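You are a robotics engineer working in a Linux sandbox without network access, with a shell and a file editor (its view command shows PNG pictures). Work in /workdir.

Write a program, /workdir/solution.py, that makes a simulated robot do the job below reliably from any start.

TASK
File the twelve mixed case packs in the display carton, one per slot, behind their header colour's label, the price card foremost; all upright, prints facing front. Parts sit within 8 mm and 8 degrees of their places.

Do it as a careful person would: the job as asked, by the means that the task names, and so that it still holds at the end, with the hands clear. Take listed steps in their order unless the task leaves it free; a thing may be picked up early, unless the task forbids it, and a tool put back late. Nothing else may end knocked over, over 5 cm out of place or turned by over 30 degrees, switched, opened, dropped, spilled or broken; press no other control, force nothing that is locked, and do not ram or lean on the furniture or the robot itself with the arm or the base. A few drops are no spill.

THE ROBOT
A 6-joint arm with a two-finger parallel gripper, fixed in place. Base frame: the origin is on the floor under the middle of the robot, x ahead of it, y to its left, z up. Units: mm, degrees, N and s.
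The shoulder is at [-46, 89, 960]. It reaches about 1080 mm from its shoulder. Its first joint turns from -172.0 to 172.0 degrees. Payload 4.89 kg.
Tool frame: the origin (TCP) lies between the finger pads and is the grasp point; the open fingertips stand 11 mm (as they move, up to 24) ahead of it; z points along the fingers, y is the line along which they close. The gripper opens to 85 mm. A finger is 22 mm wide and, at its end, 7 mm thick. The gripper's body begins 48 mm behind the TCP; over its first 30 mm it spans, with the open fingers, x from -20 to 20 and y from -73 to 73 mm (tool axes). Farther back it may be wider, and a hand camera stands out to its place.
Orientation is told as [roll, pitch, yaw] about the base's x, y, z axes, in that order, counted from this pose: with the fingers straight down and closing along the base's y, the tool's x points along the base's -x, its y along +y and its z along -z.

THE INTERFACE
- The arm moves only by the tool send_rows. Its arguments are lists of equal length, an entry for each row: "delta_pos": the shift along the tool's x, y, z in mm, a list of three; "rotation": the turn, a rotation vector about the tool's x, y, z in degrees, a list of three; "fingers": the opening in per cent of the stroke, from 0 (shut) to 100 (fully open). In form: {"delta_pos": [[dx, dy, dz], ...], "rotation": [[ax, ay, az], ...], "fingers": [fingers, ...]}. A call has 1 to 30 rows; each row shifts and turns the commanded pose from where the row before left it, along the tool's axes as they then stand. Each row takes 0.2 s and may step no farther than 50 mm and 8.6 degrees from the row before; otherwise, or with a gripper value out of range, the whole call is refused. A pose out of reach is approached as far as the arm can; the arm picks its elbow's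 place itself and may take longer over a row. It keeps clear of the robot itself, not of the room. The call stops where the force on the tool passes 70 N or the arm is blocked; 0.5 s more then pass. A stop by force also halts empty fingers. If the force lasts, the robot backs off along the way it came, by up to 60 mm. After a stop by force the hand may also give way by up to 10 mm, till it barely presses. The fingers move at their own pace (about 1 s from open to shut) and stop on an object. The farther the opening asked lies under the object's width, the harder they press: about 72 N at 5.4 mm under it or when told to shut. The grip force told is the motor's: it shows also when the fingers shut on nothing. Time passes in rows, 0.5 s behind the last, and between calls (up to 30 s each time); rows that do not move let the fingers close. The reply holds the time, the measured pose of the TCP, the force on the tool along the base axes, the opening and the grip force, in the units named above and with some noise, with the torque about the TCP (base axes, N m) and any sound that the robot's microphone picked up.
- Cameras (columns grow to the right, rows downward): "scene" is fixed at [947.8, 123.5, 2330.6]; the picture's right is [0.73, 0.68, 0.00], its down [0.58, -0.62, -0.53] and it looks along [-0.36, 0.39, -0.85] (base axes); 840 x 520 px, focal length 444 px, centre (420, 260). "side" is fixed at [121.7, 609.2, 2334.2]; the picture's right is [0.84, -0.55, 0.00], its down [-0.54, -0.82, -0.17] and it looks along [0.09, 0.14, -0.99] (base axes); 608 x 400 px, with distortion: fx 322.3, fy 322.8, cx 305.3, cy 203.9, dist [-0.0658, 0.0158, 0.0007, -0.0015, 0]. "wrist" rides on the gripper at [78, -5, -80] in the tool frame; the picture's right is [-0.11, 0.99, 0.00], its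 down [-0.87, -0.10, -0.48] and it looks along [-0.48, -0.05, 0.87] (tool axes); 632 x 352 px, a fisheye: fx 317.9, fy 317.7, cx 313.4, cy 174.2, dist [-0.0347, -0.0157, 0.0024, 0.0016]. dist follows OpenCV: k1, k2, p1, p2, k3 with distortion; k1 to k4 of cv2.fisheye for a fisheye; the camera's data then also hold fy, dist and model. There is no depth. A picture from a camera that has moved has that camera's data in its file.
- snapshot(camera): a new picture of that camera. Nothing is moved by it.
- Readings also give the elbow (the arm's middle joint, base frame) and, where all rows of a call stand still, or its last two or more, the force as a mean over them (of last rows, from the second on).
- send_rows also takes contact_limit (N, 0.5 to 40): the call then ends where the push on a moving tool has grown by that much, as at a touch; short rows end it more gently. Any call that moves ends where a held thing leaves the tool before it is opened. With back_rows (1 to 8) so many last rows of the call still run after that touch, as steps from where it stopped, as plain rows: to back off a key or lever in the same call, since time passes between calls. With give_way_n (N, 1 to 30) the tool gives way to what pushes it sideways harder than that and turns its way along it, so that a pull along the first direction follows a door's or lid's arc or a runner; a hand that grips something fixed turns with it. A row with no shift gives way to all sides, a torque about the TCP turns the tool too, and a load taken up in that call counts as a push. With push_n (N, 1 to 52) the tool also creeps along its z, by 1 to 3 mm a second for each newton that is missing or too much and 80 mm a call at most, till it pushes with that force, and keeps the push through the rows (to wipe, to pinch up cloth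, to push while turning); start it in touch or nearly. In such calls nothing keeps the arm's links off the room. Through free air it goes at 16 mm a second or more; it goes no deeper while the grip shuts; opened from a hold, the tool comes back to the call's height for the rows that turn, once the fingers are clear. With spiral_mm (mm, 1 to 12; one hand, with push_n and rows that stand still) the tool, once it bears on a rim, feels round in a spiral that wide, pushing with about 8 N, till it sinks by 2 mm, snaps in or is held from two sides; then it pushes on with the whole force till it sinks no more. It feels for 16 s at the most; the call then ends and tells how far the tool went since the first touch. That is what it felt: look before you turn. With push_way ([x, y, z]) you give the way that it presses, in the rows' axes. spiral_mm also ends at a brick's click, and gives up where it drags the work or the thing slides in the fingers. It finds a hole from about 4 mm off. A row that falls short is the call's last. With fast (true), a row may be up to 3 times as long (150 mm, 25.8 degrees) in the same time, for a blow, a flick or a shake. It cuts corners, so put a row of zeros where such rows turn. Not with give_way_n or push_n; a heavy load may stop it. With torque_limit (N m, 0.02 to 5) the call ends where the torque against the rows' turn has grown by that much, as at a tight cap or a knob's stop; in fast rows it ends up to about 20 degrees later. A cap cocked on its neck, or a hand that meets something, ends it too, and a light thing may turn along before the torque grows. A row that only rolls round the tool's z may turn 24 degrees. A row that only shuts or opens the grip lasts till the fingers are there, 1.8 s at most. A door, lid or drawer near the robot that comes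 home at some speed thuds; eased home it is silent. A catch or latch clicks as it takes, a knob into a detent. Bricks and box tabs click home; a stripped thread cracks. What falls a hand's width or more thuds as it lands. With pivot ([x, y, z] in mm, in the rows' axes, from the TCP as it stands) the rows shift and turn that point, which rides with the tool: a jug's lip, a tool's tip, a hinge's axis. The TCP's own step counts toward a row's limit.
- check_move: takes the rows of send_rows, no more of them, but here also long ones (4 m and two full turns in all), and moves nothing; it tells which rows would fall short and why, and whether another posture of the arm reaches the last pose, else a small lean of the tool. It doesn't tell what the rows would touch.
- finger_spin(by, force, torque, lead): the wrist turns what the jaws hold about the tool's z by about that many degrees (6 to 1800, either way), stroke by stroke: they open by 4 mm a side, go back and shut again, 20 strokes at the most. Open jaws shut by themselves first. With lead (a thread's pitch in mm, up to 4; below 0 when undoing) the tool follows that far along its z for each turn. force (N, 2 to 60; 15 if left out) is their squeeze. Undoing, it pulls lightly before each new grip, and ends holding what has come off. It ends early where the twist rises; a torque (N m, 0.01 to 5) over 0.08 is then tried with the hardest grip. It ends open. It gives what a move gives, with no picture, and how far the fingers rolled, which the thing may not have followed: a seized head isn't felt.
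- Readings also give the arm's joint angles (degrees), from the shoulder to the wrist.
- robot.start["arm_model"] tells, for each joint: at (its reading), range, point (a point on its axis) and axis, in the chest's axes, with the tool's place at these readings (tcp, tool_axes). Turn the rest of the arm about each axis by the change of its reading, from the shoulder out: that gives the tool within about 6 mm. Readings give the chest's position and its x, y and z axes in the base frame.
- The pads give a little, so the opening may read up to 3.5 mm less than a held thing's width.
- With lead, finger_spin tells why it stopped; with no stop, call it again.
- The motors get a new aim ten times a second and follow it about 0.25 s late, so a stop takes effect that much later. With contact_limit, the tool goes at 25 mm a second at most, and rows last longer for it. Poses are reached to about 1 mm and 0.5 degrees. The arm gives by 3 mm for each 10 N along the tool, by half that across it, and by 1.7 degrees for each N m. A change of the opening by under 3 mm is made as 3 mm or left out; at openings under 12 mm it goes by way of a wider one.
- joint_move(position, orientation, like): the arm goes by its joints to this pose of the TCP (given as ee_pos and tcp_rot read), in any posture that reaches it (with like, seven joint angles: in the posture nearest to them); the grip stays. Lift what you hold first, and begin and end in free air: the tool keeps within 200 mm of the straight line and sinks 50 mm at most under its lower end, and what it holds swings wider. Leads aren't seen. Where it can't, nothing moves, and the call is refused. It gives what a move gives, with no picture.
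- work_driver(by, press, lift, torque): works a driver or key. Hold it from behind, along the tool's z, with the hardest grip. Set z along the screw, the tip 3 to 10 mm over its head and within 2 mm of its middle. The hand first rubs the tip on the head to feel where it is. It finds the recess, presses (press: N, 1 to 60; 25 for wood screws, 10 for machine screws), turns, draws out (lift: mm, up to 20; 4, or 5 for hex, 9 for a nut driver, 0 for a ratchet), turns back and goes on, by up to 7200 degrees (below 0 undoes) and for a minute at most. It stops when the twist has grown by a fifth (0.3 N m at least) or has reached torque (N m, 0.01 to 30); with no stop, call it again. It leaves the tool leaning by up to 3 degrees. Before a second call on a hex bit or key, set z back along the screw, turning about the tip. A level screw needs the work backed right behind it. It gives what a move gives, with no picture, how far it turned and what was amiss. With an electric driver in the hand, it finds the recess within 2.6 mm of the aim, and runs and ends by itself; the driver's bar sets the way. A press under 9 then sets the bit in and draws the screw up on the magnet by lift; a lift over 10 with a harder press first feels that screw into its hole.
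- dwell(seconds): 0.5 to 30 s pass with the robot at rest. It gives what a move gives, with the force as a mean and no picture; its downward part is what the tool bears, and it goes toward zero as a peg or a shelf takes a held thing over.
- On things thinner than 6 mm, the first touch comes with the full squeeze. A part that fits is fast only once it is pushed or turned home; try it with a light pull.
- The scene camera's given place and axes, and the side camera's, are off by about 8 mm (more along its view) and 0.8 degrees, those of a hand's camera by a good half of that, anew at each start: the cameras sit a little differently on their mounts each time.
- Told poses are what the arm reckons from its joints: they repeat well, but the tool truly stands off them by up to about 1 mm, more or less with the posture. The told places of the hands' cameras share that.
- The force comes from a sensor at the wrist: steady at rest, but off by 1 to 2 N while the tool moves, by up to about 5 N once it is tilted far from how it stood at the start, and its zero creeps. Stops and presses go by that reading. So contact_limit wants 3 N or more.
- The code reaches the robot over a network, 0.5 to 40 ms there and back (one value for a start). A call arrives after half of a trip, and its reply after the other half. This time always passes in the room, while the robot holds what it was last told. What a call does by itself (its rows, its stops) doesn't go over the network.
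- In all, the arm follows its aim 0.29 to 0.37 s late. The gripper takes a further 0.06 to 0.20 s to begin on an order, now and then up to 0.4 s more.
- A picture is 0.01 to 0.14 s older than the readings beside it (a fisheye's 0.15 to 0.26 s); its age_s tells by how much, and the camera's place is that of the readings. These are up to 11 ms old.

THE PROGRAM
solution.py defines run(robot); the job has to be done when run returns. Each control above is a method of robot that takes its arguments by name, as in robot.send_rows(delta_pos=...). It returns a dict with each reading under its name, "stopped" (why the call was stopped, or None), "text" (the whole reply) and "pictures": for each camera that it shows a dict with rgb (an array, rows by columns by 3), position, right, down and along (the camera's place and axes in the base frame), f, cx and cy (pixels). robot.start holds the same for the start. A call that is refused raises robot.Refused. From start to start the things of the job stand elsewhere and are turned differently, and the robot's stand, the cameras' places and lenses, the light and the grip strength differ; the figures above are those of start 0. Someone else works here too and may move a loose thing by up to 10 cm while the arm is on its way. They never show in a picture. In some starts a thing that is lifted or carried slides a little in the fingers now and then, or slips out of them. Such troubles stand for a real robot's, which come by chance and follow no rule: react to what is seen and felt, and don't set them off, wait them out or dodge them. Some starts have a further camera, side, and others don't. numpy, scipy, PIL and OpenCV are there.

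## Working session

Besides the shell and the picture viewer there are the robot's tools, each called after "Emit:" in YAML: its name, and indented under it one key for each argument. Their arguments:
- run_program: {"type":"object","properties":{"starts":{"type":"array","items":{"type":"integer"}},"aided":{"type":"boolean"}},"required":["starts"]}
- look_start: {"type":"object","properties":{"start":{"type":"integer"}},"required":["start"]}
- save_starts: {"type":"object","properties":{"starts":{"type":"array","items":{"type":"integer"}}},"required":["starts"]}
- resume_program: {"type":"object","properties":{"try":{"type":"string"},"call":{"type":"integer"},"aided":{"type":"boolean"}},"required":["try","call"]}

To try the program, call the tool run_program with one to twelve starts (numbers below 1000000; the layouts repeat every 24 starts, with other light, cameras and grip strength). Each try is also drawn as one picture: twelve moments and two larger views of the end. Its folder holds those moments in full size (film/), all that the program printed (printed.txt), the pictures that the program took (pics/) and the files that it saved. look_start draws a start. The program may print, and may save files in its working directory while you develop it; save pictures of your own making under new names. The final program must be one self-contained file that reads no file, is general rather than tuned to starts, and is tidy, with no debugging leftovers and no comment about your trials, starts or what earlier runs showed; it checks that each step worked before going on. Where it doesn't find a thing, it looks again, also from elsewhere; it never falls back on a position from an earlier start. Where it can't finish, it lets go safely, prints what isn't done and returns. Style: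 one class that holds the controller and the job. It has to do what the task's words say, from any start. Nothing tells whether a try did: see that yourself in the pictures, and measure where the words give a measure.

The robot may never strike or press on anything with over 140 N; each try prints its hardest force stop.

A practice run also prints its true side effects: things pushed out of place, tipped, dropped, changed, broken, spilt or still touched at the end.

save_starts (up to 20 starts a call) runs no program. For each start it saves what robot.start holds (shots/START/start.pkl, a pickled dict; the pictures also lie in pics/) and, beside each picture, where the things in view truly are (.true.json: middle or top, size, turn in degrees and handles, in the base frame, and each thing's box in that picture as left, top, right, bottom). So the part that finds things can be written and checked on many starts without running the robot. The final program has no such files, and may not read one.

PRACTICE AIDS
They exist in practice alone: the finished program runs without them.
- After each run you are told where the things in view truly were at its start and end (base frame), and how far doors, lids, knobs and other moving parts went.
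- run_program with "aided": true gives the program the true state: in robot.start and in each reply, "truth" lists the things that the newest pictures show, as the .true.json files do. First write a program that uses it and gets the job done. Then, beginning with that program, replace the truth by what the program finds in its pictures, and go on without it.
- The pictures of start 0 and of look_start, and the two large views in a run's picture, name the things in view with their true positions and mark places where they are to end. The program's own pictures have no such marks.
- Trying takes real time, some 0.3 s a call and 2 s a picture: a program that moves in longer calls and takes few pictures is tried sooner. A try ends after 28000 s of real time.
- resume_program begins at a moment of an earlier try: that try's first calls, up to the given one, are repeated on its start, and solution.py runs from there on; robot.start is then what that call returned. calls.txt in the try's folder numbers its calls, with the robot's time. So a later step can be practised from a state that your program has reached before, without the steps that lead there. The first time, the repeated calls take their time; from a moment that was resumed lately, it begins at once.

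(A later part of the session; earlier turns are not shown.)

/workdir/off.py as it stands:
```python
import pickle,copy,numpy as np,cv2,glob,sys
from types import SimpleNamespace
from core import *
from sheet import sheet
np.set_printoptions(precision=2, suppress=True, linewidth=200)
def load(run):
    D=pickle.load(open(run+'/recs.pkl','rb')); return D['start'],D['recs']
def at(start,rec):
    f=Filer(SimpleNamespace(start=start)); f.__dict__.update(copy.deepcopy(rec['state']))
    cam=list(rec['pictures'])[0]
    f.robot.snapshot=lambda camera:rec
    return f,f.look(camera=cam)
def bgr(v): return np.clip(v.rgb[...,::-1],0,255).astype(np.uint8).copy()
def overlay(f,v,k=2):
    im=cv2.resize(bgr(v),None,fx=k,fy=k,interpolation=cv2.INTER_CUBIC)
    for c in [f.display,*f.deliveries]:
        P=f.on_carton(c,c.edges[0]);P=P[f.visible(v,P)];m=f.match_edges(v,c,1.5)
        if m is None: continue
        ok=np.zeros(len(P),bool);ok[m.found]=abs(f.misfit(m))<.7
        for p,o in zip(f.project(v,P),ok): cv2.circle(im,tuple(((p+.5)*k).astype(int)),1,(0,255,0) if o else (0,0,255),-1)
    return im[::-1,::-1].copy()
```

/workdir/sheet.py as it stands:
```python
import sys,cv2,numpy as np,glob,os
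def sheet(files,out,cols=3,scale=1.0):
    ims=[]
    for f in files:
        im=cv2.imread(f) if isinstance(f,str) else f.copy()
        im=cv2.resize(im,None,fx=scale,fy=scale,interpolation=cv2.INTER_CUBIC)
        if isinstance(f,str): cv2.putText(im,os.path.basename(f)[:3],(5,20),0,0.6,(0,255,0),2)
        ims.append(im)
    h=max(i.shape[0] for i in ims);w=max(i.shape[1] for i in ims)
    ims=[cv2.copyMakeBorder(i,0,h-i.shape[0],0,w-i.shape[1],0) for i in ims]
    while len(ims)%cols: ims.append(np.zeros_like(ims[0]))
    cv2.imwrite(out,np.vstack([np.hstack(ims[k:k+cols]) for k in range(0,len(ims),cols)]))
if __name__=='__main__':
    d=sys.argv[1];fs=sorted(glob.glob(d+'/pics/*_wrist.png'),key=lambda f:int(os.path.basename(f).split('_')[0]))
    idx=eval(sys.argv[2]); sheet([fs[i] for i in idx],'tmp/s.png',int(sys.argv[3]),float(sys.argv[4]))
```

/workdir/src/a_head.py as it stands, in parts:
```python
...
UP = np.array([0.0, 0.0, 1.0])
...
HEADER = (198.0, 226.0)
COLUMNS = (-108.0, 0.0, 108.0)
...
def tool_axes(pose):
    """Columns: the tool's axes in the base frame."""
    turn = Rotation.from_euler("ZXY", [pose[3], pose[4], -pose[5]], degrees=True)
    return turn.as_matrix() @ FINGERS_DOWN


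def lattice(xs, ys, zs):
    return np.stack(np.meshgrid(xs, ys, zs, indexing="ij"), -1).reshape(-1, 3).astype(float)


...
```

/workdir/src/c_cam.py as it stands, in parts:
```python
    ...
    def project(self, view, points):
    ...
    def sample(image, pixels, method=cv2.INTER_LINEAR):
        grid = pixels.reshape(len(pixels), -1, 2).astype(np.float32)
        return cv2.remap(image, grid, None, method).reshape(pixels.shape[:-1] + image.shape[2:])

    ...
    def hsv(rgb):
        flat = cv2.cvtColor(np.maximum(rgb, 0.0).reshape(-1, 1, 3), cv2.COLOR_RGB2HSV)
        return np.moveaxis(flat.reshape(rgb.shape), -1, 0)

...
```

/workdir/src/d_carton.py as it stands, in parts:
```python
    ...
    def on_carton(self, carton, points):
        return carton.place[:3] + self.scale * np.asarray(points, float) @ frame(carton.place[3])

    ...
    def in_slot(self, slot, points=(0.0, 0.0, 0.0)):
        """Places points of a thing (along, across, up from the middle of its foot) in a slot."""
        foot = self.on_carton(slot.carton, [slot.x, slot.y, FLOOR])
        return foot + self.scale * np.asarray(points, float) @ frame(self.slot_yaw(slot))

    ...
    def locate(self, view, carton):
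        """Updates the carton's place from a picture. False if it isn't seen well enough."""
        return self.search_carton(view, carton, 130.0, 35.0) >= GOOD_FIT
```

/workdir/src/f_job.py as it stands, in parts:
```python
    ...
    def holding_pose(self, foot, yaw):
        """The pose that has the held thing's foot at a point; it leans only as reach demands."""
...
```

```bash
cd /workdir && grep -n "held err\|->" runs/008_start4/log.txt | cut -c1-200; awk '/#112 /,/#132 /' runs/008_start4/log.txt | cut -c1-220
```

```text
2:   -> likely_bearing [] 32.0
34:   -> card_share [(0.0, -66.3, None)] 0.0
41:   -> card_share [(0.0, -66.3, None)] 0.3717948717948718
52:   -> read_pack [(-85.0, 17.5, None)] ('pink', np.float64(0.868421052631579))
61:   held err [ 0.3 -0.3  0.9] tilt 0 yaw -180
62:   -> grasp [(-85.0, 17.5, None)] True
65:   held err [ 0.2 -0.7  0.4] tilt 0 yaw -180
67:   -> carry [(-85.0, 17.5, None), (0.0, 55.5, 'pink')] True
69:   held err [-0.7  0.1  0.2] tilt 0 yaw -180
76:   -> insert [(0.0, 55.5, 'pink')] True
83:   -> read_pack [(0.0, 55.5, 'pink')] ('pink', np.float64(0.8484573502722323))
88:   -> read_pack [(-51.0, 17.5, None)] ('yellow', np.float64(0.7676950998185118))
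97:   held err [ 0.7 -0.5  0.9] tilt 0 yaw 180
98:   -> grasp [(-51.0, 17.5, None)] True
101:   held err [ 0.2 -1.1  0.2] tilt 0 yaw 180
103:   -> carry [(-51.0, 17.5, None), (-108.0, 55.5, 'yellow')] True
105:   held err [-0.6 -0.1  1. ] tilt 0 yaw 180
112:   -> insert [(-108.0, 55.5, 'yellow')] True
119:   -> read_pack [(-108.0, 55.5, 'yellow')] ('yellow', np.float64(0.7676950998185118))
124:   -> read_pack [(-17.0, 17.5, None)] ('teal', np.float64(0.868421052631579))
133:   held err [ 0.1 -0.2  0.9] tilt 0 yaw 180
134:   -> grasp [(-17.0, 17.5, None)] True
137:   held err [-0.4 -0.3  1. ] tilt 0 yaw 180
139:   -> carry [(-17.0, 17.5, None), (108.0, 55.5, 'teal')] True
141:   held err [-0.5 -0.2 -3.3] tilt 0 yaw 180
147:   -> insert [(108.0, 55.5, 'teal')] True
154:   -> read_pack [(108.0, 55.5, 'teal')] ('teal', np.float64(0.8411978221415608))
159:   -> read_pack [(17.0, 17.5, None)] ('pink', np.float64(0.0))
170:   held err [-0.4  0.2  0.8] tilt 0 yaw 0
171:   -> grasp [(17.0, 17.5, None)] True
174:   held err [-0.2 -0.7  0.5] tilt 0 yaw 0
176:   -> carry [(17.0, 17.5, None), (0.0, 23.5, 'pink')] True
178:   held err [ 2.3 -0.4  0.9] tilt 1 yaw 0
184:   held err [2.5 0.  1.2] tilt 2 yaw 0
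191:   held err [ 2.6 -0.1  2. ] tilt 2 yaw 0
199:   held err [ 3.5 -0.4  1.1] tilt 2 yaw 0
208:   held err [3.4 0.2 1.2] tilt 2 yaw 0
217:   held err [ 3.3 -0.4  2.3] tilt 2 yaw 0
225:   held err [ 3.6 -0.3  2.2] tilt 2 yaw 0
233:   held err [ 3.2 -0.6  1.6] tilt 2 yaw 0
239:   -> insert [(0.0, 23.5, 'pink')] False
250:   held err [ 2.9 -0.1  2.5] tilt 2 yaw 0
252:   held err [ 2.9 -0.1  2.5] tilt 2 yaw 0
254:   held err [ 2.9 -0.1  2.5] tilt 2 yaw 0
  #112 mv insert 190.3 [715.7, 461.4, 1031.5] [0.0, -2.3, -51.2] [-0.5, -0.1, -0.3] 2.0 
  #113 mv trim 191.6 [715.1, 461.5, 1031.3] [0.0, -2.3, -51.2] [-0.3, -0.1, -0.6] 2.0 
  #114 mv insert 193.2 [715.2, 461.7, 1019.1] [0.0, -2.2, -51.2] [-0.8, 0.4, 2.2] 2.0 ['stopped in row 1: the force on the tool changed by as much as was aske']
  #115 mv insert 194.7 [714.9, 460.8, 1030.8] [0.0, -2.3, -51.2] [-0.2, -0.1, -0.2] 2.0 
#116 pic 37 insert
   held err [ 2.6 -0.1  2. ] tilt 2 yaw 0
   search dis 0.86 moved [ 0.3 -0.5  0.  -0. ] err [-0.6  0.2 -0.4 -0.5] 2nd 0.57
  #117 mv insert 196.5 [716.9, 460.0, 1030.9] [-0.2, -1.8, -51.7] [-0.4, 0.0, -0.1] 2.0 
  #118 mv trim 197.8 [718.8, 459.1, 1031.7] [-0.2, -1.8, -51.7] [-0.3, 0.2, -0.3] 2.0 
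  #119 mv trim 199.0 [718.0, 459.0, 1030.8] [-0.2, -1.8, -51.7] [-0.2, 0.2, 0.2] 2.0 
  #120 mv insert 200.5 [717.3, 459.1, 1019.4] [-0.2, -1.9, -51.7] [0.1, 0.3, 1.1] 2.0 ['stopped in row 1: the force on the tool changed by as much as was aske']
  #121 mv insert 202.0 [717.5, 459.2, 1030.7] [-0.2, -1.8, -51.7] [-0.3, -0.3, -0.5] 2.0 
#122 pic 38 insert
   held err [ 3.5 -0.4  1.1] tilt 2 yaw 0
   search dis 0.84 moved [-0.   0.1  0.   0. ] err [-0.7  0.2 -0.4 -0.5] 2nd 0.56
  #123 mv insert 203.8 [715.3, 461.6, 1031.2] [0.0, -2.3, -51.2] [-0.1, -0.4, -0.4] 2.0 
  #124 mv trim 205.1 [714.3, 462.1, 1031.4] [0.0, -2.3, -51.2] [-0.4, -0.2, -0.4] 2.0 
  #125 mv trim 206.3 [714.9, 463.2, 1031.2] [0.0, -2.3, -51.2] [-0.3, -0.2, -0.1] 2.0 
  #126 mv trim 207.6 [714.5, 461.9, 1031.0] [0.0, -2.3, -51.2] [-0.4, -0.3, -0.2] 2.0 
  #127 mv insert 209.1 [714.2, 462.2, 1018.7] [0.0, -2.3, -51.2] [-0.4, 0.1, 0.5] 2.0 ['stopped in row 1: the force on the tool changed by as much as was aske']
  #128 mv insert 210.6 [714.2, 462.2, 1030.6] [0.0, -2.3, -51.2] [0.2, 0.3, -0.6] 2.0 
#129 pic 39 insert
   held err [3.4 0.2 1.2] tilt 2 yaw 0
   search dis 0.86 moved [ 0.1 -0.1  0.  -0. ] err [-0.5  0.2 -0.4 -0.5] 2nd 0.56
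  #130 mv insert 212.4 [717.5, 462.0, 1031.2] [0.0, -2.3, -51.7] [-0.2, -0.2, -0.3] 2.0 
  #131 mv trim 213.6 [717.5, 462.0, 1031.2] [0.0, -2.3, -51.7] [-0.4, -0.1, -0.5] 2.0 
  #132 mv trim 214.9 [716.7, 462.3, 1031.0] [0.0, -2.2, -51.7] [-0.5, 0.0, -0.6] 2.0 
```

```bash
cd /workdir && sed -n 160,192p runs/008_start4/log.txt | cut -c1-200; sed -n 232,256p runs/008_start4/log.txt | cut -c1-200; cat runs/008_start4/printed.txt | tail -5 | cut -c1-300
```

```text
  #95 mv fresh_view 165.8 [856.6, 195.5, 1026.2] [0.0, 7.1, 40.1] [0.2, -0.1, 0.4] 27.6 
#96 pic 32 grasp>fresh_view
   search del 0.66 moved [-0.7  0.3  0.  -0.1] err [-0.5  0.5 -0.4  0.2] 2nd 0.61
  #97 mv grasp 167.3 [893.0, 205.9, 1027.1] [0.0, -2.0, 40.0] [-0.4, 0.0, 0.2] 27.6 
  #98 mv grasp 168.7 [894.0, 205.5, 1013.3] [0.0, -2.1, 40.1] [-0.2, -0.4, 0.1] 27.6 
  #99 mv trim 170.0 [894.6, 206.6, 1013.3] [0.0, -2.1, 40.1] [-0.1, -0.4, 0.1] 27.6 
  #100 mv trim 171.3 [893.1, 205.9, 1013.1] [0.0, -2.1, 40.0] [-0.3, -0.1, 0.2] 27.6 
  #101 mv grasp 173.8 [893.0, 205.8, 971.9] [0.0, -2.1, 40.6] [-0.2, -0.6, 0.0] 27.6 
  #102 mv set_fingers 175.4 [893.1, 205.8, 972.0] [0.0, -2.1, 40.5] [0.0, -0.1, 0.1] 2.0 
#103 pic 33 grasp
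   held err [-0.4  0.2  0.8] tilt 0 yaw 0
   -> grasp [(17.0, 17.5, None)] True
  #104 mv carry 178.1 [890.9, 205.2, 1075.3] [-0.1, -2.3, 40.5] [0.3, -0.5, -0.3] 2.0 
#105 pic 34 carry
   held err [-0.2 -0.7  0.5] tilt 0 yaw 0
  #106 mv carry 183.8 [718.2, 461.2, 1038.9] [-0.2, -1.8, -51.2] [-0.3, 0.3, -0.1] 2.0 
   -> carry [(17.0, 17.5, None), (0.0, 23.5, 'pink')] True
#107 pic 35 insert
   held err [ 2.3 -0.4  0.9] tilt 1 yaw 0
   search dis 0.86 moved [-0.2 -0.2  0.  -0.1] err [ 0.1  0.2 -0.4 -0.4] 2nd 0.58
  #108 mv insert 185.6 [714.7, 461.5, 1031.5] [0.0, -2.3, -51.7] [0.0, 0.1, 0.1] 2.0 
  #109 mv insert 187.1 [714.9, 461.8, 1020.1] [0.0, -2.3, -51.7] [-0.6, 0.7, 1.5] 2.0 ['stopped in row 1: the force on the tool changed by as much as was aske']
  #110 mv insert 188.5 [714.9, 461.6, 1031.6] [0.0, -2.3, -51.7] [-0.2, 0.1, -0.3] 2.0 
#111 pic 36 insert
   held err [2.5 0.  1.2] tilt 2 yaw 0
   search dis 0.86 moved [ 0.2 -0.1  0.  -0. ] err [ 0.3  0.4 -0.4 -0.4] 2nd 0.59
  #112 mv insert 190.3 [715.7, 461.4, 1031.5] [0.0, -2.3, -51.2] [-0.5, -0.1, -0.3] 2.0 
  #113 mv trim 191.6 [715.1, 461.5, 1031.3] [0.0, -2.3, -51.2] [-0.3, -0.1, -0.6] 2.0 
  #114 mv insert 193.2 [715.2, 461.7, 1019.1] [0.0, -2.2, -51.2] [-0.8, 0.4, 2.2] 2.0 ['stopped in row 1: the force on the tool changed by as much as was aske']
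  #115 mv insert 194.7 [714.9, 460.8, 1030.8] [0.0, -2.3, -51.2] [-0.2, -0.1, -0.2] 2.0 
#116 pic 37 insert
   held err [ 2.6 -0.1  2. ] tilt 2 yaw 0
   search dis 0.86 moved [ 0.3 -0.5  0.  -0. ] err [-0.6  0.2 -0.4 -0.5] 2nd 0.57
#148 pic 42 insert
   held err [ 3.2 -0.6  1.6] tilt 2 yaw 0
   search dis 0.86 moved [0.3 0.  0.  0. ] err [-0.1  0.3 -0.4 -0.5] 2nd 0.58
  #149 mv insert 235.7 [714.4, 463.0, 1031.1] [0.3, -1.9, -51.9] [-0.3, -0.1, 0.0] 2.0 
  #150 mv trim 236.9 [714.5, 463.1, 1030.9] [-0.1, -2.2, -51.3] [-0.2, 0.1, -0.2] 2.0 
  #151 mv insert 238.5 [714.2, 463.3, 1017.9] [-0.1, -2.2, -51.4] [-0.6, 0.1, 1.5] 2.0 ['stopped in row 1: the force on the tool changed by as much as was aske']
  #152 mv insert 240.0 [714.0, 463.0, 1029.3] [-0.1, -2.2, -51.4] [-0.1, 0.0, -0.1] 2.0 
   -> insert [(0.0, 23.5, 'pink')] False
Traceback (most recent call last):
  File "solution.py", line 802, in run
    d.run(); v=verdict(d)
    ~~~~~^^
  File "solution.py", line 717, in run
    raise RuntimeError("pack")
RuntimeError: pack

  #153 mv  241.5 [714.0, 463.0, 1029.3] [-0.1, -2.2, -51.4] [-0.2, 0.0, -0.2] 2.0 
#154 pic 43 
   held err [ 2.9 -0.1  2.5] tilt 2 yaw 0
#155 pic 44 
   held err [ 2.9 -0.1  2.5] tilt 2 yaw 0
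#156 pic 45 
   held err [ 2.9 -0.1  2.5] tilt 2 yaw 0
.py", line 802, in run
    d.run(); v=verdict(d)
    ~~~~~^^
  File "solution.py", line 717, in run
    raise RuntimeError("pack")
RuntimeError: pack
 ['locate#25', 'held#84', 'held#122', 'held#129', 'held#136', 'held#142', 'held#148']
```

```bash
cd /workdir && cat > t1.py <<'E'
from off import *
st,R=load('runs/008_start4')
ims=[]
for i in (33,34,35,38):
    f,v=at(st,R[i]); print(i,R[i]['tag']); ims.append(bgr(v)[::-1,::-1])
sheet(ims,'tmp/s.png',2,1.5)
E
python3 t1.py
```

```text
33 grasp
34 carry
35 insert
38 insert
```

View /workdir/tmp/s.png

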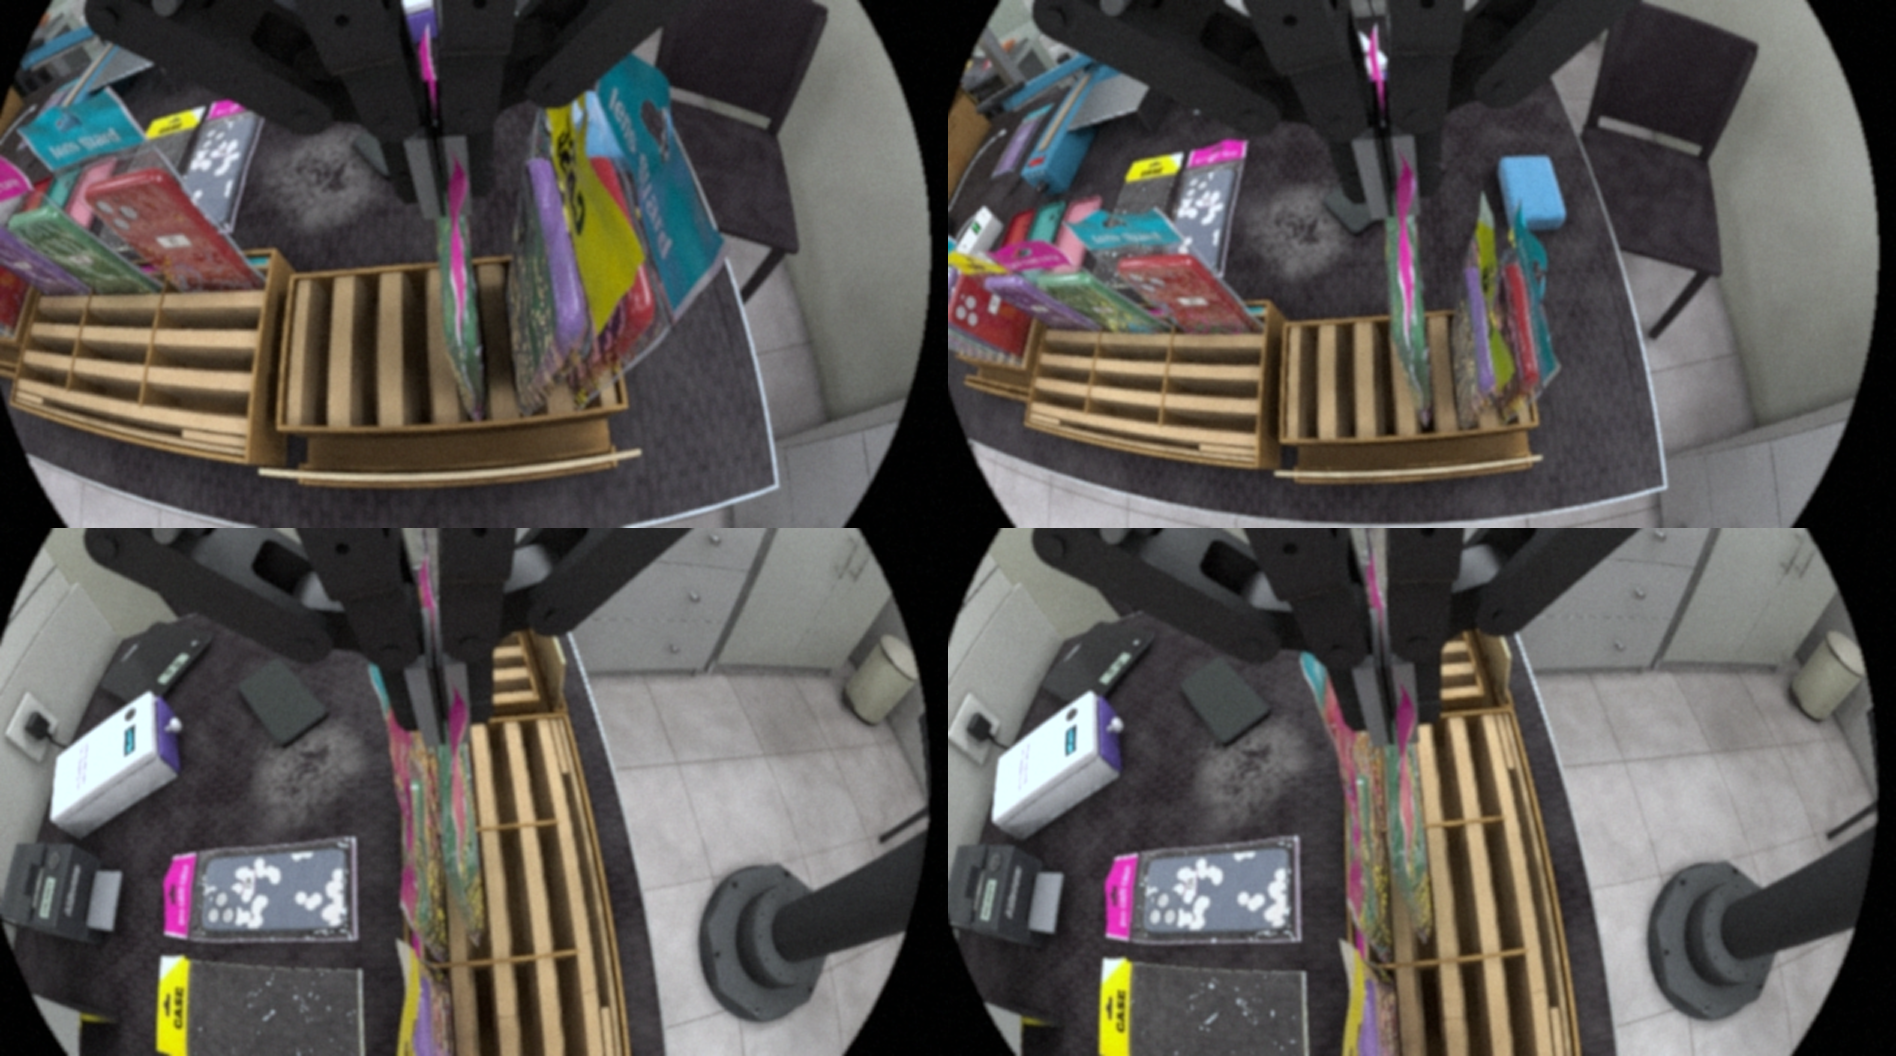

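```bash
cd /workdir && sed -n 108,116p runs/008_start4/calls.txt | cut -c1-300; cat > t1.py <<'E'
from off import *
st,R=load('runs/008_start4')
for r in R[30:44]: print(r['call'],r['state']['reading']['wrist_force'],r['state']['reading']['ft_torque'],r['state']['reading'].get('mean force'))
st,R=load('runs/008_start18')
ims=[]
for i in (40,39):
    f,v=at(st,R[i]); print(i,R[i]['tag']); ims.append(bgr(v)[::-1,::-1])
sheet(ims,'tmp/s.png',2,1.4)
E
python3 t1.py
```

```text
108 185.6 s send_rows
109 187.1 s send_rows
110 188.5 s send_rows
111 188.5 s snapshot
112 190.3 s send_rows
113 191.6 s send_rows
114 193.2 s send_rows
115 194.7 s send_rows
116 194.7 s snapshot
92 [-0.5, -0.3, 0.0] [0.05, -0.06, 0.02] [-0.43, -0.38, 0.11]
94 [-0.8, 1.5, 0.7] [-0.22, -0.06, -0.06] [-0.91, 1.19, 0.57]
96 [0.2, -0.1, 0.4] [0.02, 0.05, 0.0] [0.06, -0.25, 0.65]
103 [0.0, -0.1, 0.1] [0.03, 0.03, 0.01] [-0.11, -0.3, -0.03]
105 [0.3, -0.5, -0.3] [0.07, 0.04, 0.01] [-0.23, -0.45, 0.04]
107 [-0.3, 0.3, -0.1] [-0.07, -0.03, 0.04] [-0.12, 0.4, 0.21]
111 [-0.2, 0.1, -0.3] [-0.01, -0.02, 0.0] [-0.29, 0.05, -0.11]
116 [-0.2, -0.1, -0.2] [0.01, 0.0, -0.01] [-0.05, -0.05, -0.38]
122 [-0.3, -0.3, -0.5] [0.05, -0.01, -0.01] [-0.36, -0.23, -0.2]
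129 [0.2, 0.3, -0.6] [-0.05, 0.02, 0.0] [-0.15, 0.19, -0.41]
136 [-0.6, -0.1, -0.7] [0.02, -0.05, -0.01] [-0.42, 0.0, -0.54]
142 [-0.8, 0.0, -0.4] [0.0, -0.1, 0.01] [-0.77, -0.1, -0.16]
148 [0.3, 0.3, -0.4] [-0.06, 0.09, 0.0] [0.11, 0.29, -0.45]
154 [-0.1, 0.0, -0.1] [-0.02, 0.01, -0.01] [-0.18, -0.1, -0.06]
40 inspect>fresh_view
39 file_card>fresh_view
```

View /workdir/tmp/s.png

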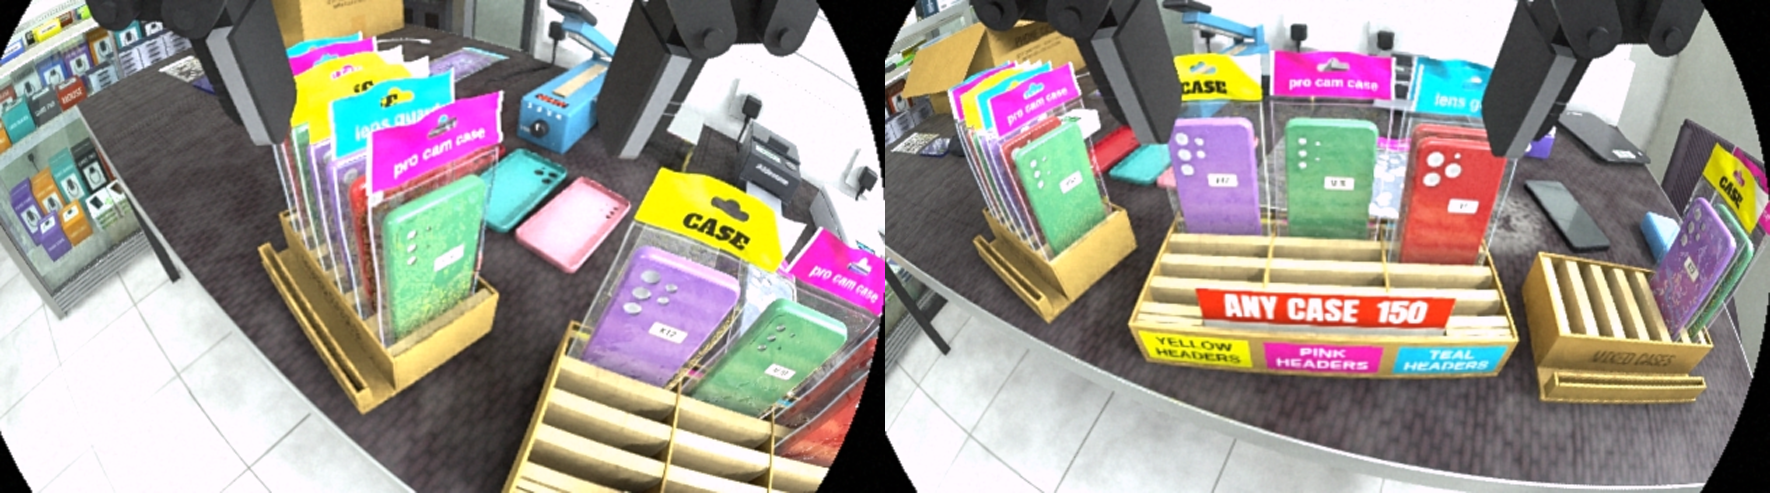

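```bash
cd /workdir && cat > t1.py <<'E'
from off import *
for run in ['008_start18','008_start4','007_start17','007_start23']:
    st,R=load('runs/'+run)
    i=[k for k,r in enumerate(R) if 'calibrate' in r['tag']][-1]
    _,v=at(st,R[i]); f,_=at(st,R[i+1])
    for x in COLUMNS:
        label = lattice(x + np.arange(-40.0, 41.0, 4.0), -80.0, np.arange(12.0, 46.0, 3.0))
        h,s,val=f.hsv(f.sample(v.rgb,f.project(v,f.on_carton(f.display,label))))
        m=s>.4; print(run,x,m.mean().round(2),np.percentile(h[m],[5,50,95]),np.percentile(s[m],[5,50,95]),np.median(val[m]))
    for k,r in enumerate(R):
        if r['tag'].startswith('inspect'):
            f,v=at(st,r)
            c=min(f.deliveries,key=lambda c:np.linalg.norm(c.place[:2]-f.pose[:2])); f.locate(v,c); slot=[s for s in c.slots if s.full][0]
            header = lattice(np.arange(-42.0, 43.0, 3.0), 0.0, np.arange(*HEADER, 2.0))
            h,s,val=f.hsv(f.sample(v.rgb,f.project(v,f.in_slot(slot,header))))
            m=s>.4; print('  hdr',k,m.mean().round(2),np.percentile(h[m],[10,50,90]),np.percentile(s[m],[5,50,95]),np.median(val[m]))
st,R=load('runs/008_start4'); f,v=at(st,R[35]); print(f.pose,f.display.place,f.scale,f.held.foot,f.held.tilt, f.holding_pose(f.in_slot(f.display.slots[4],UP*59),f.display.place[3]))
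E
python3 t1.py
```

```text
008_start18 -108.0 1.0 [57.58 59.43 60.9 ] [0.78 0.89 0.98] 208.21454
008_start18 0.0 0.81 [314.   319.59 332.7 ] [0.43 0.7  0.84] 228.64629
008_start18 108.0 0.84 [185.94 191.5  193.13] [0.44 0.68 0.9 ] 239.93762
  hdr 11 0.91 [322.74 324.79 326.37] [0.45 0.81 0.88] 209.818
  hdr 17 0.87 [189.62 190.9  192.97] [0.46 0.79 0.91] 181.45639
  hdr 23 0.86 [167.41 190.97 192.21] [0.46 0.79 0.91] 187.52968
  hdr 29 0.86 [57.56 58.7  59.29] [0.58 0.97 0.99] 227.60596
  hdr 40 0.8 [300.07 300.46 306.15] [0.5  0.76 0.88] 257.28796
008_start4 -108.0 1.0 [52.14 54.11 55.14] [0.81 0.93 0.98] 108.99895
008_start4 0.0 0.85 [309.98 314.   325.84] [0.42 0.61 0.89] 124.777145
008_start4 108.0 0.79 [181.43 183.41 186.22] [0.41 0.57 0.94] 110.9861
  hdr 11 0.8 [320.54 321.87 323.32] [0.45 0.79 0.86] 159.06522
  hdr 12 0.29 [314.65 317.   318.27] [0.42 0.64 0.86] 216.73288
  hdr 13 0.86 [320.64 321.76 323.23] [0.44 0.77 0.85] 170.16743
  hdr 19 0.93 [54.87 56.85 57.73] [0.61 0.91 0.98] 171.89288
  hdr 25 0.77 [186.61 187.51 189.48] [0.46 0.8  0.91] 137.30115
  hdr 31 0.84 [319.26 321.7  323.55] [0.44 0.76 0.85] 166.69026
007_start17 -108.0 1.0 [53.28 55.37 56.39] [0.74 0.85 0.94] 104.49227
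007_start17 0.0 0.79 [313.9  316.6  327.43] [0.43 0.71 0.84] 107.21231
007_start17 108.0 0.8 [182.04 187.11 189.76] [0.42 0.66 0.91] 106.93671Traceback (most recent call last):
  File "/workdir/t1.py", line 5, in <module>
    _,v=at(st,R[i]); f,_=at(st,R[i+1])
                               ~^^^^^
IndexError: list index out of range
```

```bash
cd /workdir && cat > t1.py <<'E'
from off import *
st,R=load('runs/008_start4'); f,v=at(st,R[35]); print(f.pose,f.display.place,f.scale,f.held.foot,f.held.tilt, f.holding_pose(f.in_slot(f.display.slots[4],UP*59),f.display.place[3]))
E
python3 t1.py
cat > solution.py <<'E'
import numpy as np
np.set_printoptions(precision=3, suppress=True, linewidth=200)
def run(robot):
    log=open('log.txt','w')
    def rows(d,n,settle=0,**k):
        return robot.send_rows(delta_pos=[list(map(float,d))]*n+[[0,0,0]]*settle,rotation=[[0,0,0]]*(n+settle),fingers=[0]*(n+settle),**k)
    a=np.radians(-51.5); ex=np.array([np.cos(a),np.sin(a),0]); ey=np.array([-np.sin(a),np.cos(a),0])
    def show(tag,r):
        F=np.array(r['wrist_force']);T=np.array(r['ft_torque'])
        print(tag,r['time'],r['ee_pos'],r['tcp_rot'],'F',np.array([F@ex,F@ey,F[2]]),'T',np.array([T@ex,T@ey,T[2]]),r.get('mean force'),r['stopped'] and r['stopped'][:150],file=log)
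        return F,T
    r=robot.dwell(seconds=1); print(r['text'],file=log)
    rows([2.2,0,3],1,2)
    for off in (0,4,-8,-8,-4):
        rows([off,0,0],1,2)
        for i in range(3): F0,T0=show('free',robot.dwell(seconds=1.5))
        r=rows([0,0,.6],30,contact_limit=3.0); show('touch',r)
        if off==0: print(r['text'],file=log)
        for j in range(2):
            for i in range(2):
                F,T=show('  dw',robot.dwell(seconds=1.5)); dF=F-F0; dT=T-T0+np.cross([0,0,.221],dF)
                print('     x',-1000*(dT@ey)/dF[2],'Fz',dF[2],file=log)
            if j==0: rows([0,0,.8],1,2)
        rows([0,0,-14],1,2)
        t=robot.snapshot(camera='wrist')['truth']; p=np.array(r['ee_pos']); print(min((x for x in t if 'topped' in x['name']),key=lambda x:np.linalg.norm(x['centre']-p)),file=log)
E
```

```text
[ 718.2   461.2  1038.9   -51.21   -0.2     1.8 ] [697.49 446.3  744.62 -51.35] 1.003874529079259 [  7.64  -0.   222.13] 2.1000000000000028 [ 715.6   461.43 1031.13  -51.35    0.      2.1 ]
```

Emit:
resume_program:
  try: "008_start4"
  call: 107
  aided: true

```text
start 4: the program ran to its end; ended at 306 s after 62 calls; force stops 0; side effects: filed b6 is still touched; picture: runs/009_start4/film.png
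truly, at the start (base frame, mm): yellow-topped case pack middle [496.0, 770.0, 868.0], turned 39.0 degrees; teal-topped case pack middle [514.0, 748.0, 868.0], turned 39.0 degrees; pink-topped case pack middle [539.0, 717.0, 868.0], turned 39.0 degrees; pink-topped case pack middle [556.0, 695.0, 868.0], turned 39.0 degrees; yellow-topped case pack middle [578.0, 669.0, 868.0], turned 39.0 degrees; teal-topped case pack middle [599.0, 642.0, 868.0], turned 39.0 degrees; pink-topped case pack middle [826.0, 286.0, 868.0], turned -140.0 degrees; yellow-topped case pack middle [852.0, 255.0, 868.0], turned -140.0 degrees; teal-topped case pack middle [870.0, 234.0, 868.0], turned -140.0 degrees; yellow-topped case pack middle [917.0, 178.0, 868.0], turned 40.0 degrees; teal-topped case pack middle [935.0, 156.0, 868.0], turned -140.0 degrees; pink-topped case pack middle [896.0, 203.0, 868.0], turned 40.0 degrees; price card middle [818.0, 165.0, 795.0], turned -50.0 degrees
truly, at the end (base frame, mm): yellow-topped case pack middle [496.0, 770.0, 868.0], turned 39.0 degrees; teal-topped case pack middle [514.0, 748.0, 868.0], turned 39.0 degrees; pink-topped case pack middle [539.0, 717.0, 868.0], turned 39.0 degrees; pink-topped case pack middle [556.0, 695.0, 868.0], turned 39.0 degrees; yellow-topped case pack middle [578.0, 669.0, 868.0], turned 39.0 degrees; teal-topped case pack middle [599.0, 642.0, 868.0], turned 39.0 degrees; pink-topped case pack middle [736.0, 479.0, 867.0], turned -51.0 degrees; yellow-topped case pack middle [668.0, 564.0, 867.0], turned -51.0 degrees; teal-topped case pack middle [812.0, 400.0, 867.0], turned -51.0 degrees; yellow-topped case pack middle [917.0, 178.0, 868.0], turned 40.0 degrees; teal-topped case pack middle [935.0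, 156.0, 868.0], turned -140.0 degrees; pink-topped case pack middle [729.0, 447.0, 930.0], turned -51.0 degrees; price card middle [820.0, 166.0, 795.0], turned -50.0 degrees; display carton middle [698.0, 446.0, 774.0], turned -51.0 degrees; packed phone case middle [907.0, 586.0, 751.0], turned -49.0 degrees; empty yellow-topped sleeve middle [819.0, 677.0, 747.0]
```

```bash
cd /workdir && cut -c1-230 runs/009_start4/log.txt | grep -v "^chest\|^elbow\|^joint"
```

```text
time: 185.3
ee_pos: [718.2, 461.3, 1039.1]
tcp_rot: [-0.2, -1.8, -51.2]
wrist_force: [-0.3, 0.2, 0.1]
mean force: [-0.29, 0.19, -0.08]
ft_torque: [-0.05, -0.03, 0.02]
grip_width: 2.0
grasp_force: 25.8
free 189.8 [716.6, 463.0, 1035.8] [-0.2, -1.8, -51.2] F [-0.171 -0.375  0.   ] T [ 0.058 -0.008  0.02 ] [-0.44, -0.14, 0.09] None
free 191.8 [716.6, 463.0, 1035.8] [-0.2, -1.8, -51.2] F [-0.108 -0.297  0.2  ] T [0.041 0.019 0.02 ] [-0.46, -0.14, 0.06] None
free 193.9 [716.6, 463.1, 1035.8] [-0.2, -1.8, -51.2] F [-0.092 -0.438  0.2  ] T [ 0.05  -0.001  0.01 ] [-0.41, -0.16, 0.08] None
touch 200.3 [716.5, 463.1, 1020.9] [-0.2, -1.9, -51.2] F [-0.014 -0.5    1.5  ] T [ 0.033 -0.039  0.03 ] None stopped in row 30: the force on the tool changed by as much as was asked; the commanded pose now lies on the row's line,
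time: 200.3
ee_pos: [716.5, 463.1, 1020.9]
tcp_rot: [-0.2, -1.9, -51.2]
wrist_force: [-0.4, -0.3, 1.5]
ft_torque: [-0.01, -0.05, 0.03]
grip_width: 2.0
grasp_force: 25.9
stopped in row 30: the force on the tool changed by as much as was asked; the commanded pose now lies on the row's line, as far along as the tool got
  dw 202.3 [716.5, 463.1, 1020.9] [-0.2, -1.9, -51.2] F [-0.014 -0.5    0.8  ] T [ 0.019 -0.041  0.03 ] [-0.3, -0.26, 0.97] None
     x 36.391279293637254 Fz 0.6000000000000001
  dw 204.3 [716.5, 463.1, 1020.9] [-0.2, -1.9, -51.2] F [ 0.126 -0.484  0.9  ] T [ 0.031 -0.025  0.03 ] [-0.24, -0.28, 0.89] None
     x -35.52944185285097 Fz 0.7
  dw 207.6 [716.3, 462.9, 1020.0] [-0.3, -1.9, -51.2] F [-0.265 -0.173  1.2  ] T [-0.019  0.041  0.02 ] [-0.41, 0.09, 1.37] None
     x -3.845742032861776 Fz 1.0
  dw 209.6 [716.4, 462.9, 1020.0] [-0.3, -1.9, -51.2] F [-0.125 -0.157  0.5  ] T [-0.011 -0.03   0.03 ] [-0.39, 0.02, 0.95] None
     x 117.8572796850339 Fz 0.3
{'name': 'pink-topped case pack', 'centre': [718.0, 460.0, 929.0], 'size': [102.0, 12.0, 235.0], 'yaw': -51.0, 'tilt': 2, 'foot_top_z': [811.0, 1048.0]}
free 214.2 [713.8, 465.9, 1033.1] [-0.2, -1.8, -51.2] F [0.141 0.016 0.   ] T [-0.017  0.027  0.03 ] [0.07, -0.13, -0.19] None
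free 216.2 [713.8, 465.9, 1033.1] [-0.2, -1.8, -51.2] F [-0.203 -0.094 -0.2  ] T [ 0.003 -0.028  0.02 ] [0.02, -0.11, -0.21] None
free 218.2 [713.8, 465.9, 1033.1] [-0.2, -1.8, -51.2] F [ 0.   0.  -0.3] T [-0.016  0.012  0.02 ] [0.03, -0.13, -0.15] None
touch 224.9 [714.5, 466.1, 1015.5] [-0.2, -1.8, -51.2] F [-0.265 -0.173  0.2  ] T [ 0.017 -0.027  0.03 ] None None
  dw 226.9 [714.4, 466.1, 1015.6] [-0.2, -1.8, -51.2] F [-0.343 -0.11   0.1  ] T [ 0.025 -0.033  0.04 ] [-0.41, 0.26, 0.14] None
     x 302.60240177183044 Fz 0.4
  dw 228.9 [714.4, 466.1, 1015.6] [-0.2, -1.8, -51.2] F [-0.187 -0.235  0.3  ] T [ 0.03  -0.011  0.03 ] [-0.42, 0.26, 0.14] None
     x 107.62061778738504 Fz 0.6
  dw 232.2 [714.4, 466.0, 1015.6] [-0.2, -1.8, -51.2] F [-0.484 -0.126  0.1  ] T [ 0.006 -0.056  0.04 ] [-0.36, 0.28, 0.12] None
     x 438.9310478760858 Fz 0.4
  dw 234.2 [714.4, 466.1, 1015.6] [-0.2, -1.8, -51.2] F [-0.608 -0.283  0.3  ] T [ 0.022 -0.069  0.04 ] [-0.36, 0.26, 0.16] None
     x 359.22976470428256 Fz 0.6
{'name': 'pink-topped case pack', 'centre': [716.0, 463.0, 925.0], 'size': [102.0, 12.0, 235.0], 'yaw': -51.0, 'tilt': 2, 'foot_top_z': [806.0, 1044.0]}
free 238.7 [719.2, 460.3, 1029.0] [-0.2, -1.8, -51.2] F [-0.546 -0.205 -0.2  ] T [ 0.014 -0.062  0.02 ] [-0.5, 0.21, -0.14] None
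free 240.7 [719.2, 460.3, 1029.0] [-0.2, -1.8, -51.2] F [-0.39  -0.329 -0.1  ] T [ 0.027 -0.047  0.01 ] [-0.52, 0.2, -0.15] None
free 242.8 [719.2, 460.3, 1029.0] [-0.2, -1.8, -51.2] F [-0.249 -0.313  0.   ] T [ 0.023 -0.019  0.01 ] [-0.51, 0.16, -0.15] None
touch 247.2 [719.1, 459.9, 1020.0] [-0.3, -1.8, -51.2] F [-0.295 -0.532  1.6  ] T [-0.02  -0.009  0.   ] None stopped in row 20: the force on the tool changed by as much as was asked; the commanded pose now lies on the row's line,
  dw 249.2 [719.1, 459.9, 1019.9] [-0.3, -1.8, -51.2] F [-0.092 -0.438  0.9  ] T [-0.008  0.006  0.01 ] [-0.38, -0.14, 0.88] None
     x -66.10207333153497 Fz 0.9
  dw 251.2 [719.1, 459.9, 1019.9] [-0.3, -1.9, -51.2] F [-0.03  -0.359  0.8  ] T [-0.006 -0.008  0.   ] [-0.38, -0.17, 0.79] None
     x -73.99776441646567 Fz 0.8
  dw 254.5 [719.2, 460.0, 1019.3] [-0.3, -1.8, -51.2] F [-0.233 -0.454  1.7  ] T [-0.033 -0.025  0.01 ] [-0.53, 0.19, 1.92] None
     x 1.6856905952028325 Fz 1.7
  dw 256.5 [719.2, 460.0, 1019.3] [-0.3, -1.8, -51.2] F [-0.233 -0.454  1.4  ] T [ 0.008 -0.006  0.03 ] [-0.54, 0.03, 1.56] None
     x -11.42025680678525 Fz 1.4
{'name': 'pink-topped case pack', 'centre': [721.0, 457.0, 930.0], 'size': [102.0, 12.0, 235.0], 'yaw': -51.0, 'tilt': 2, 'foot_top_z': [810.0, 1049.0]}
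free 261.1 [724.1, 453.8, 1032.9] [-0.2, -1.8, -51.2] F [-0.155 -0.516 -0.2  ] T [ 0.05  -0.001  0.01 ] [-0.47, -0.41, -0.07] None
free 263.1 [724.1, 453.8, 1032.9] [-0.2, -1.8, -51.2] F [ 0.048 -0.422 -0.1  ] T [0.027 0.017 0.02 ] [-0.42, -0.4, -0.11] None
free 265.1 [724.1, 453.8, 1032.9] [-0.2, -1.8, -51.2] F [ 0.064 -0.562  0.   ] T [0.061 0.028 0.01 ] [-0.4, -0.4, -0.09] None
touch 271.2 [723.6, 453.7, 1019.5] [-0.2, -1.9, -51.2] F [ 0.094 -0.203  1.   ] T [-0.023 -0.045  0.02 ] None stopped in row 28: the force on the tool changed by as much as was asked; the commanded pose now lies on the row's line,
  dw 273.2 [724.6, 453.5, 1019.7] [-0.3, -1.8, -51.2] F [-0.514 -0.486  0.5  ] T [ 0.016 -0.012  0.03 ] [-0.4, -0.02, 0.72] None
     x 336.96452957206907 Fz 0.5
  dw 275.2 [724.6, 453.5, 1019.7] [-0.3, -1.8, -51.2] F [-0.171 -0.375  0.7  ] T [-0.002  0.014  0.03 ] [-0.43, 0.01, 0.55] None
     x 94.45249025204426 Fz 0.7
  dw 278.5 [724.7, 453.5, 1018.9] [-0.3, -1.8, -51.2] F [-0.438  0.092  0.6  ] T [-0.022 -0.059  0.02 ] [-0.6, 0.39, 1.92] None
     x 330.8963460800625 Fz 0.6
  dw 280.5 [724.7, 453.5, 1018.9] [-0.3, -1.8, -51.2] F [-0.343 -0.11   0.6  ] T [-0.009 -0.044  0.01 ] [-0.48, 0.38, 1.37] None
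     x 270.0865624130065 Fz 0.6
{'name': 'pink-topped case pack', 'centre': [726.0, 450.0, 929.0], 'size': [102.0, 12.0, 235.0], 'yaw': -51.0, 'tilt': 2, 'foot_top_z': [810.0, 1049.0]}
free 285.0 [726.8, 450.4, 1032.1] [-0.2, -1.8, -51.2] F [-0.251  0.327 -0.1  ] T [-0.053 -0.035  0.01 ] [0.07, 0.3, -0.08] None
free 287.0 [726.8, 450.4, 1032.1] [-0.2, -1.8, -51.2] F [-0.219  0.046 -0.2  ] T [-0.005 -0.022  0.02 ] [0.1, 0.33, -0.09] None
free 289.1 [726.8, 450.4, 1032.1] [-0.2, -1.8, -51.2] F [-0.251  0.327 -0.1  ] T [-0.055 -0.02   0.01 ] [0.11, 0.34, -0.11] None
touch 295.1 [726.5, 450.5, 1018.9] [-0.2, -1.9, -51.2] F [-0.422 -0.048  1.2  ] T [ 0.002 -0.078  0.01 ] None stopped in row 27: the force on the tool changed by as much as was asked; the commanded pose now lies on the row's line,
  dw 297.1 [726.6, 450.5, 1018.9] [-0.2, -1.9, -51.2] F [-0.329  0.39   1.   ] T [-0.072 -0.058  0.01 ] [-0.19, 0.42, 1.01] None
     x 49.84101173355553 Fz 1.1
  dw 299.1 [726.6, 450.5, 1018.9] [-0.2, -1.9, -51.2] F [-0.516  0.155  0.9  ] T [-0.056 -0.07   0.01 ] [-0.19, 0.4, 0.9] None
     x 108.54812604873766 Fz 1.0
  dw 302.5 [726.4, 450.6, 1018.3] [-0.3, -1.8, -51.2] F [-0.608 -0.283  1.4  ] T [-0.037 -0.047  0.01 ] [-0.5, 0.31, 1.73] None
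     x 70.33926312603607 Fz 1.5
  dw 304.5 [726.4, 450.6, 1018.3] [-0.3, -1.8, -51.2] F [-0.406 -0.189  1.8  ] T [-0.036  0.003  0.01 ] [-0.47, 0.29, 1.48] None
     x 5.641232689477813 Fz 1.9000000000000001
{'name': 'pink-topped case pack', 'centre': [729.0, 447.0, 930.0], 'size': [102.0, 12.0, 235.0], 'yaw': -51.0, 'tilt': 3, 'foot_top_z': [810.0, 1049.0]}
```

```bash
cd /workdir && cat > t1.py <<'E'
from off import *
for run in ['008_start18','008_start4']:
    st,R=load('runs/'+run); print([(r['call'],r['state']['reading']['grasp_force'],r['state']['reading']['grip_width']) for r in R if r['state']['held'] is not None])
E
python3 t1.py; grep -h -o "grasp_force[^,]*" -r runs/00[2-6]*/printed.txt | sort | uniq -c | head; ls runs/00[2-6]*
```

```text
[(32, 52.1, 2.1), (34, 51.9, 2.1), (36, 52.3, 2.1), (57, 51.9, 2.1), (59, 52.1, 2.1), (61, 52.2, 2.1), (82, 52.6, 2.1), (84, 52.0, 2.1), (86, 52.0, 2.1), (107, 52.4, 2.1), (109, 51.7, 2.1), (111, 52.2, 2.1), (127, 53.7, 2.9), (129, 53.6, 2.9), (131, 54.0, 2.9)]
[(36, 26.1, 2.0), (38, 25.6, 2.0), (40, 25.4, 2.0), (58, 25.7, 2.0), (60, 25.8, 2.0), (62, 26.1, 2.0), (80, 25.5, 2.0), (82, 25.4, 2.0), (84, 25.4, 2.0), (103, 25.9, 2.0), (105, 25.9, 2.0), (107, 26.0, 2.0), (111, 25.1, 2.0), (116, 25.8, 2.0), (122, 25.6, 2.0), (129, 25.2, 2.0), (136, 24.9, 2.0), (142, 25.8, 2.0), (148, 25.6, 2.0), (154, 25.6, 2.0), (155, 25.6, 2.0), (156, 25.6, 2.0)]
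      1 grasp_force: 0.1
runs/002_start1:
pics

runs/004_start3:
calls.txt
film
film.png
pics
pics.pkl
printed.txt
solution.py

runs/005_start1:
calls.txt
film
film.png
pics
pics.pkl
printed.txt
solution.py

runs/006_start1:
calls.txt
film
film.png
pics
pics.pkl
printed.txt
solution.py

runs/006_start17:
calls.txt
film
film.png
pics
pics.pkl
printed.txt
solution.py

runs/006_start3:
calls.txt
film
film.png
pics
pics.pkl
printed.txt
solution.py
```

```bash
cd /workdir && cat > t1.py <<'E'
from off import *
ims=[]
for run,idx in [('008_start18',(13,14,15,20,21,32,33)),('008_start4',(26,27,28,33,34,35,42))]:
    st,R=load('runs/'+run)
    for i in idx:
        f,v=at(st,R[i]); k=3
        im=cv2.resize(bgr(v),None,fx=k,fy=k,interpolation=cv2.INTER_CUBIC)
        A=tool_axes(f.pose).T; h=f.held
        P=np.array([[x,y,z] for x,z in ((-50.75,0),(-50.75,198),(-50.75,226),(0,234)) for y in (-14,14)])*f.scale
        W=f.pose[:3]+(h.foot+P@h.axes)@A
        px=f.project(v,W)
        for p in px: cv2.circle(im,tuple(((p+.5)*k).astype(int)),2,(0,255,0),-1)
        c=int(px[:,0].mean())
        ims.append(im[40*k:300*k,(c-42)*k:(c+42)*k][::-1,::-1])
sheet(ims,'tmp/s.png',7,1)
E
python3 t1.py
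```

```text
Traceback (most recent call last):
  File "/workdir/t1.py", line 10, in <module>
    W=f.pose[:3]+(h.foot+P@h.axes)@A
                  ^^^^^^
AttributeError: 'NoneType' object has no attribute 'foot'
```

View /workdir/tmp/s.png

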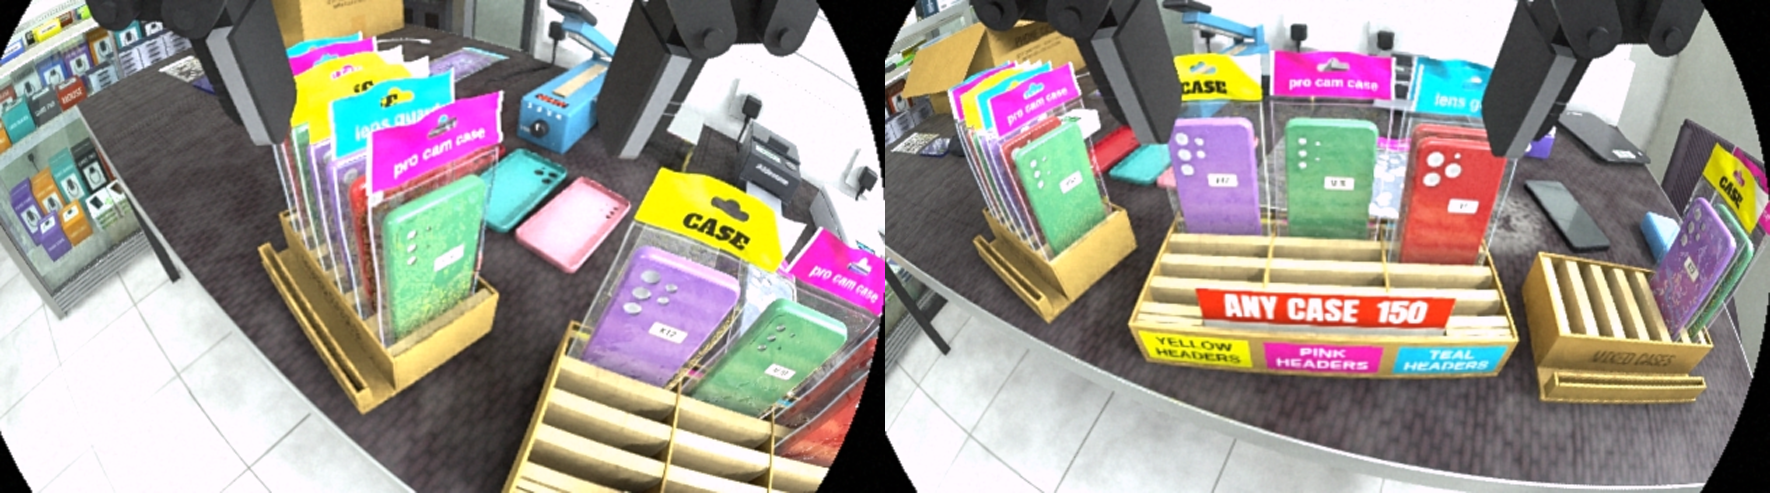

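```bash
cd /workdir && sed -i 's/(26,27,28,33,34,35,42)/(27,28,29,33,34,35,42)/' t1.py && python3 t1.py
```

```text
(no output)
```

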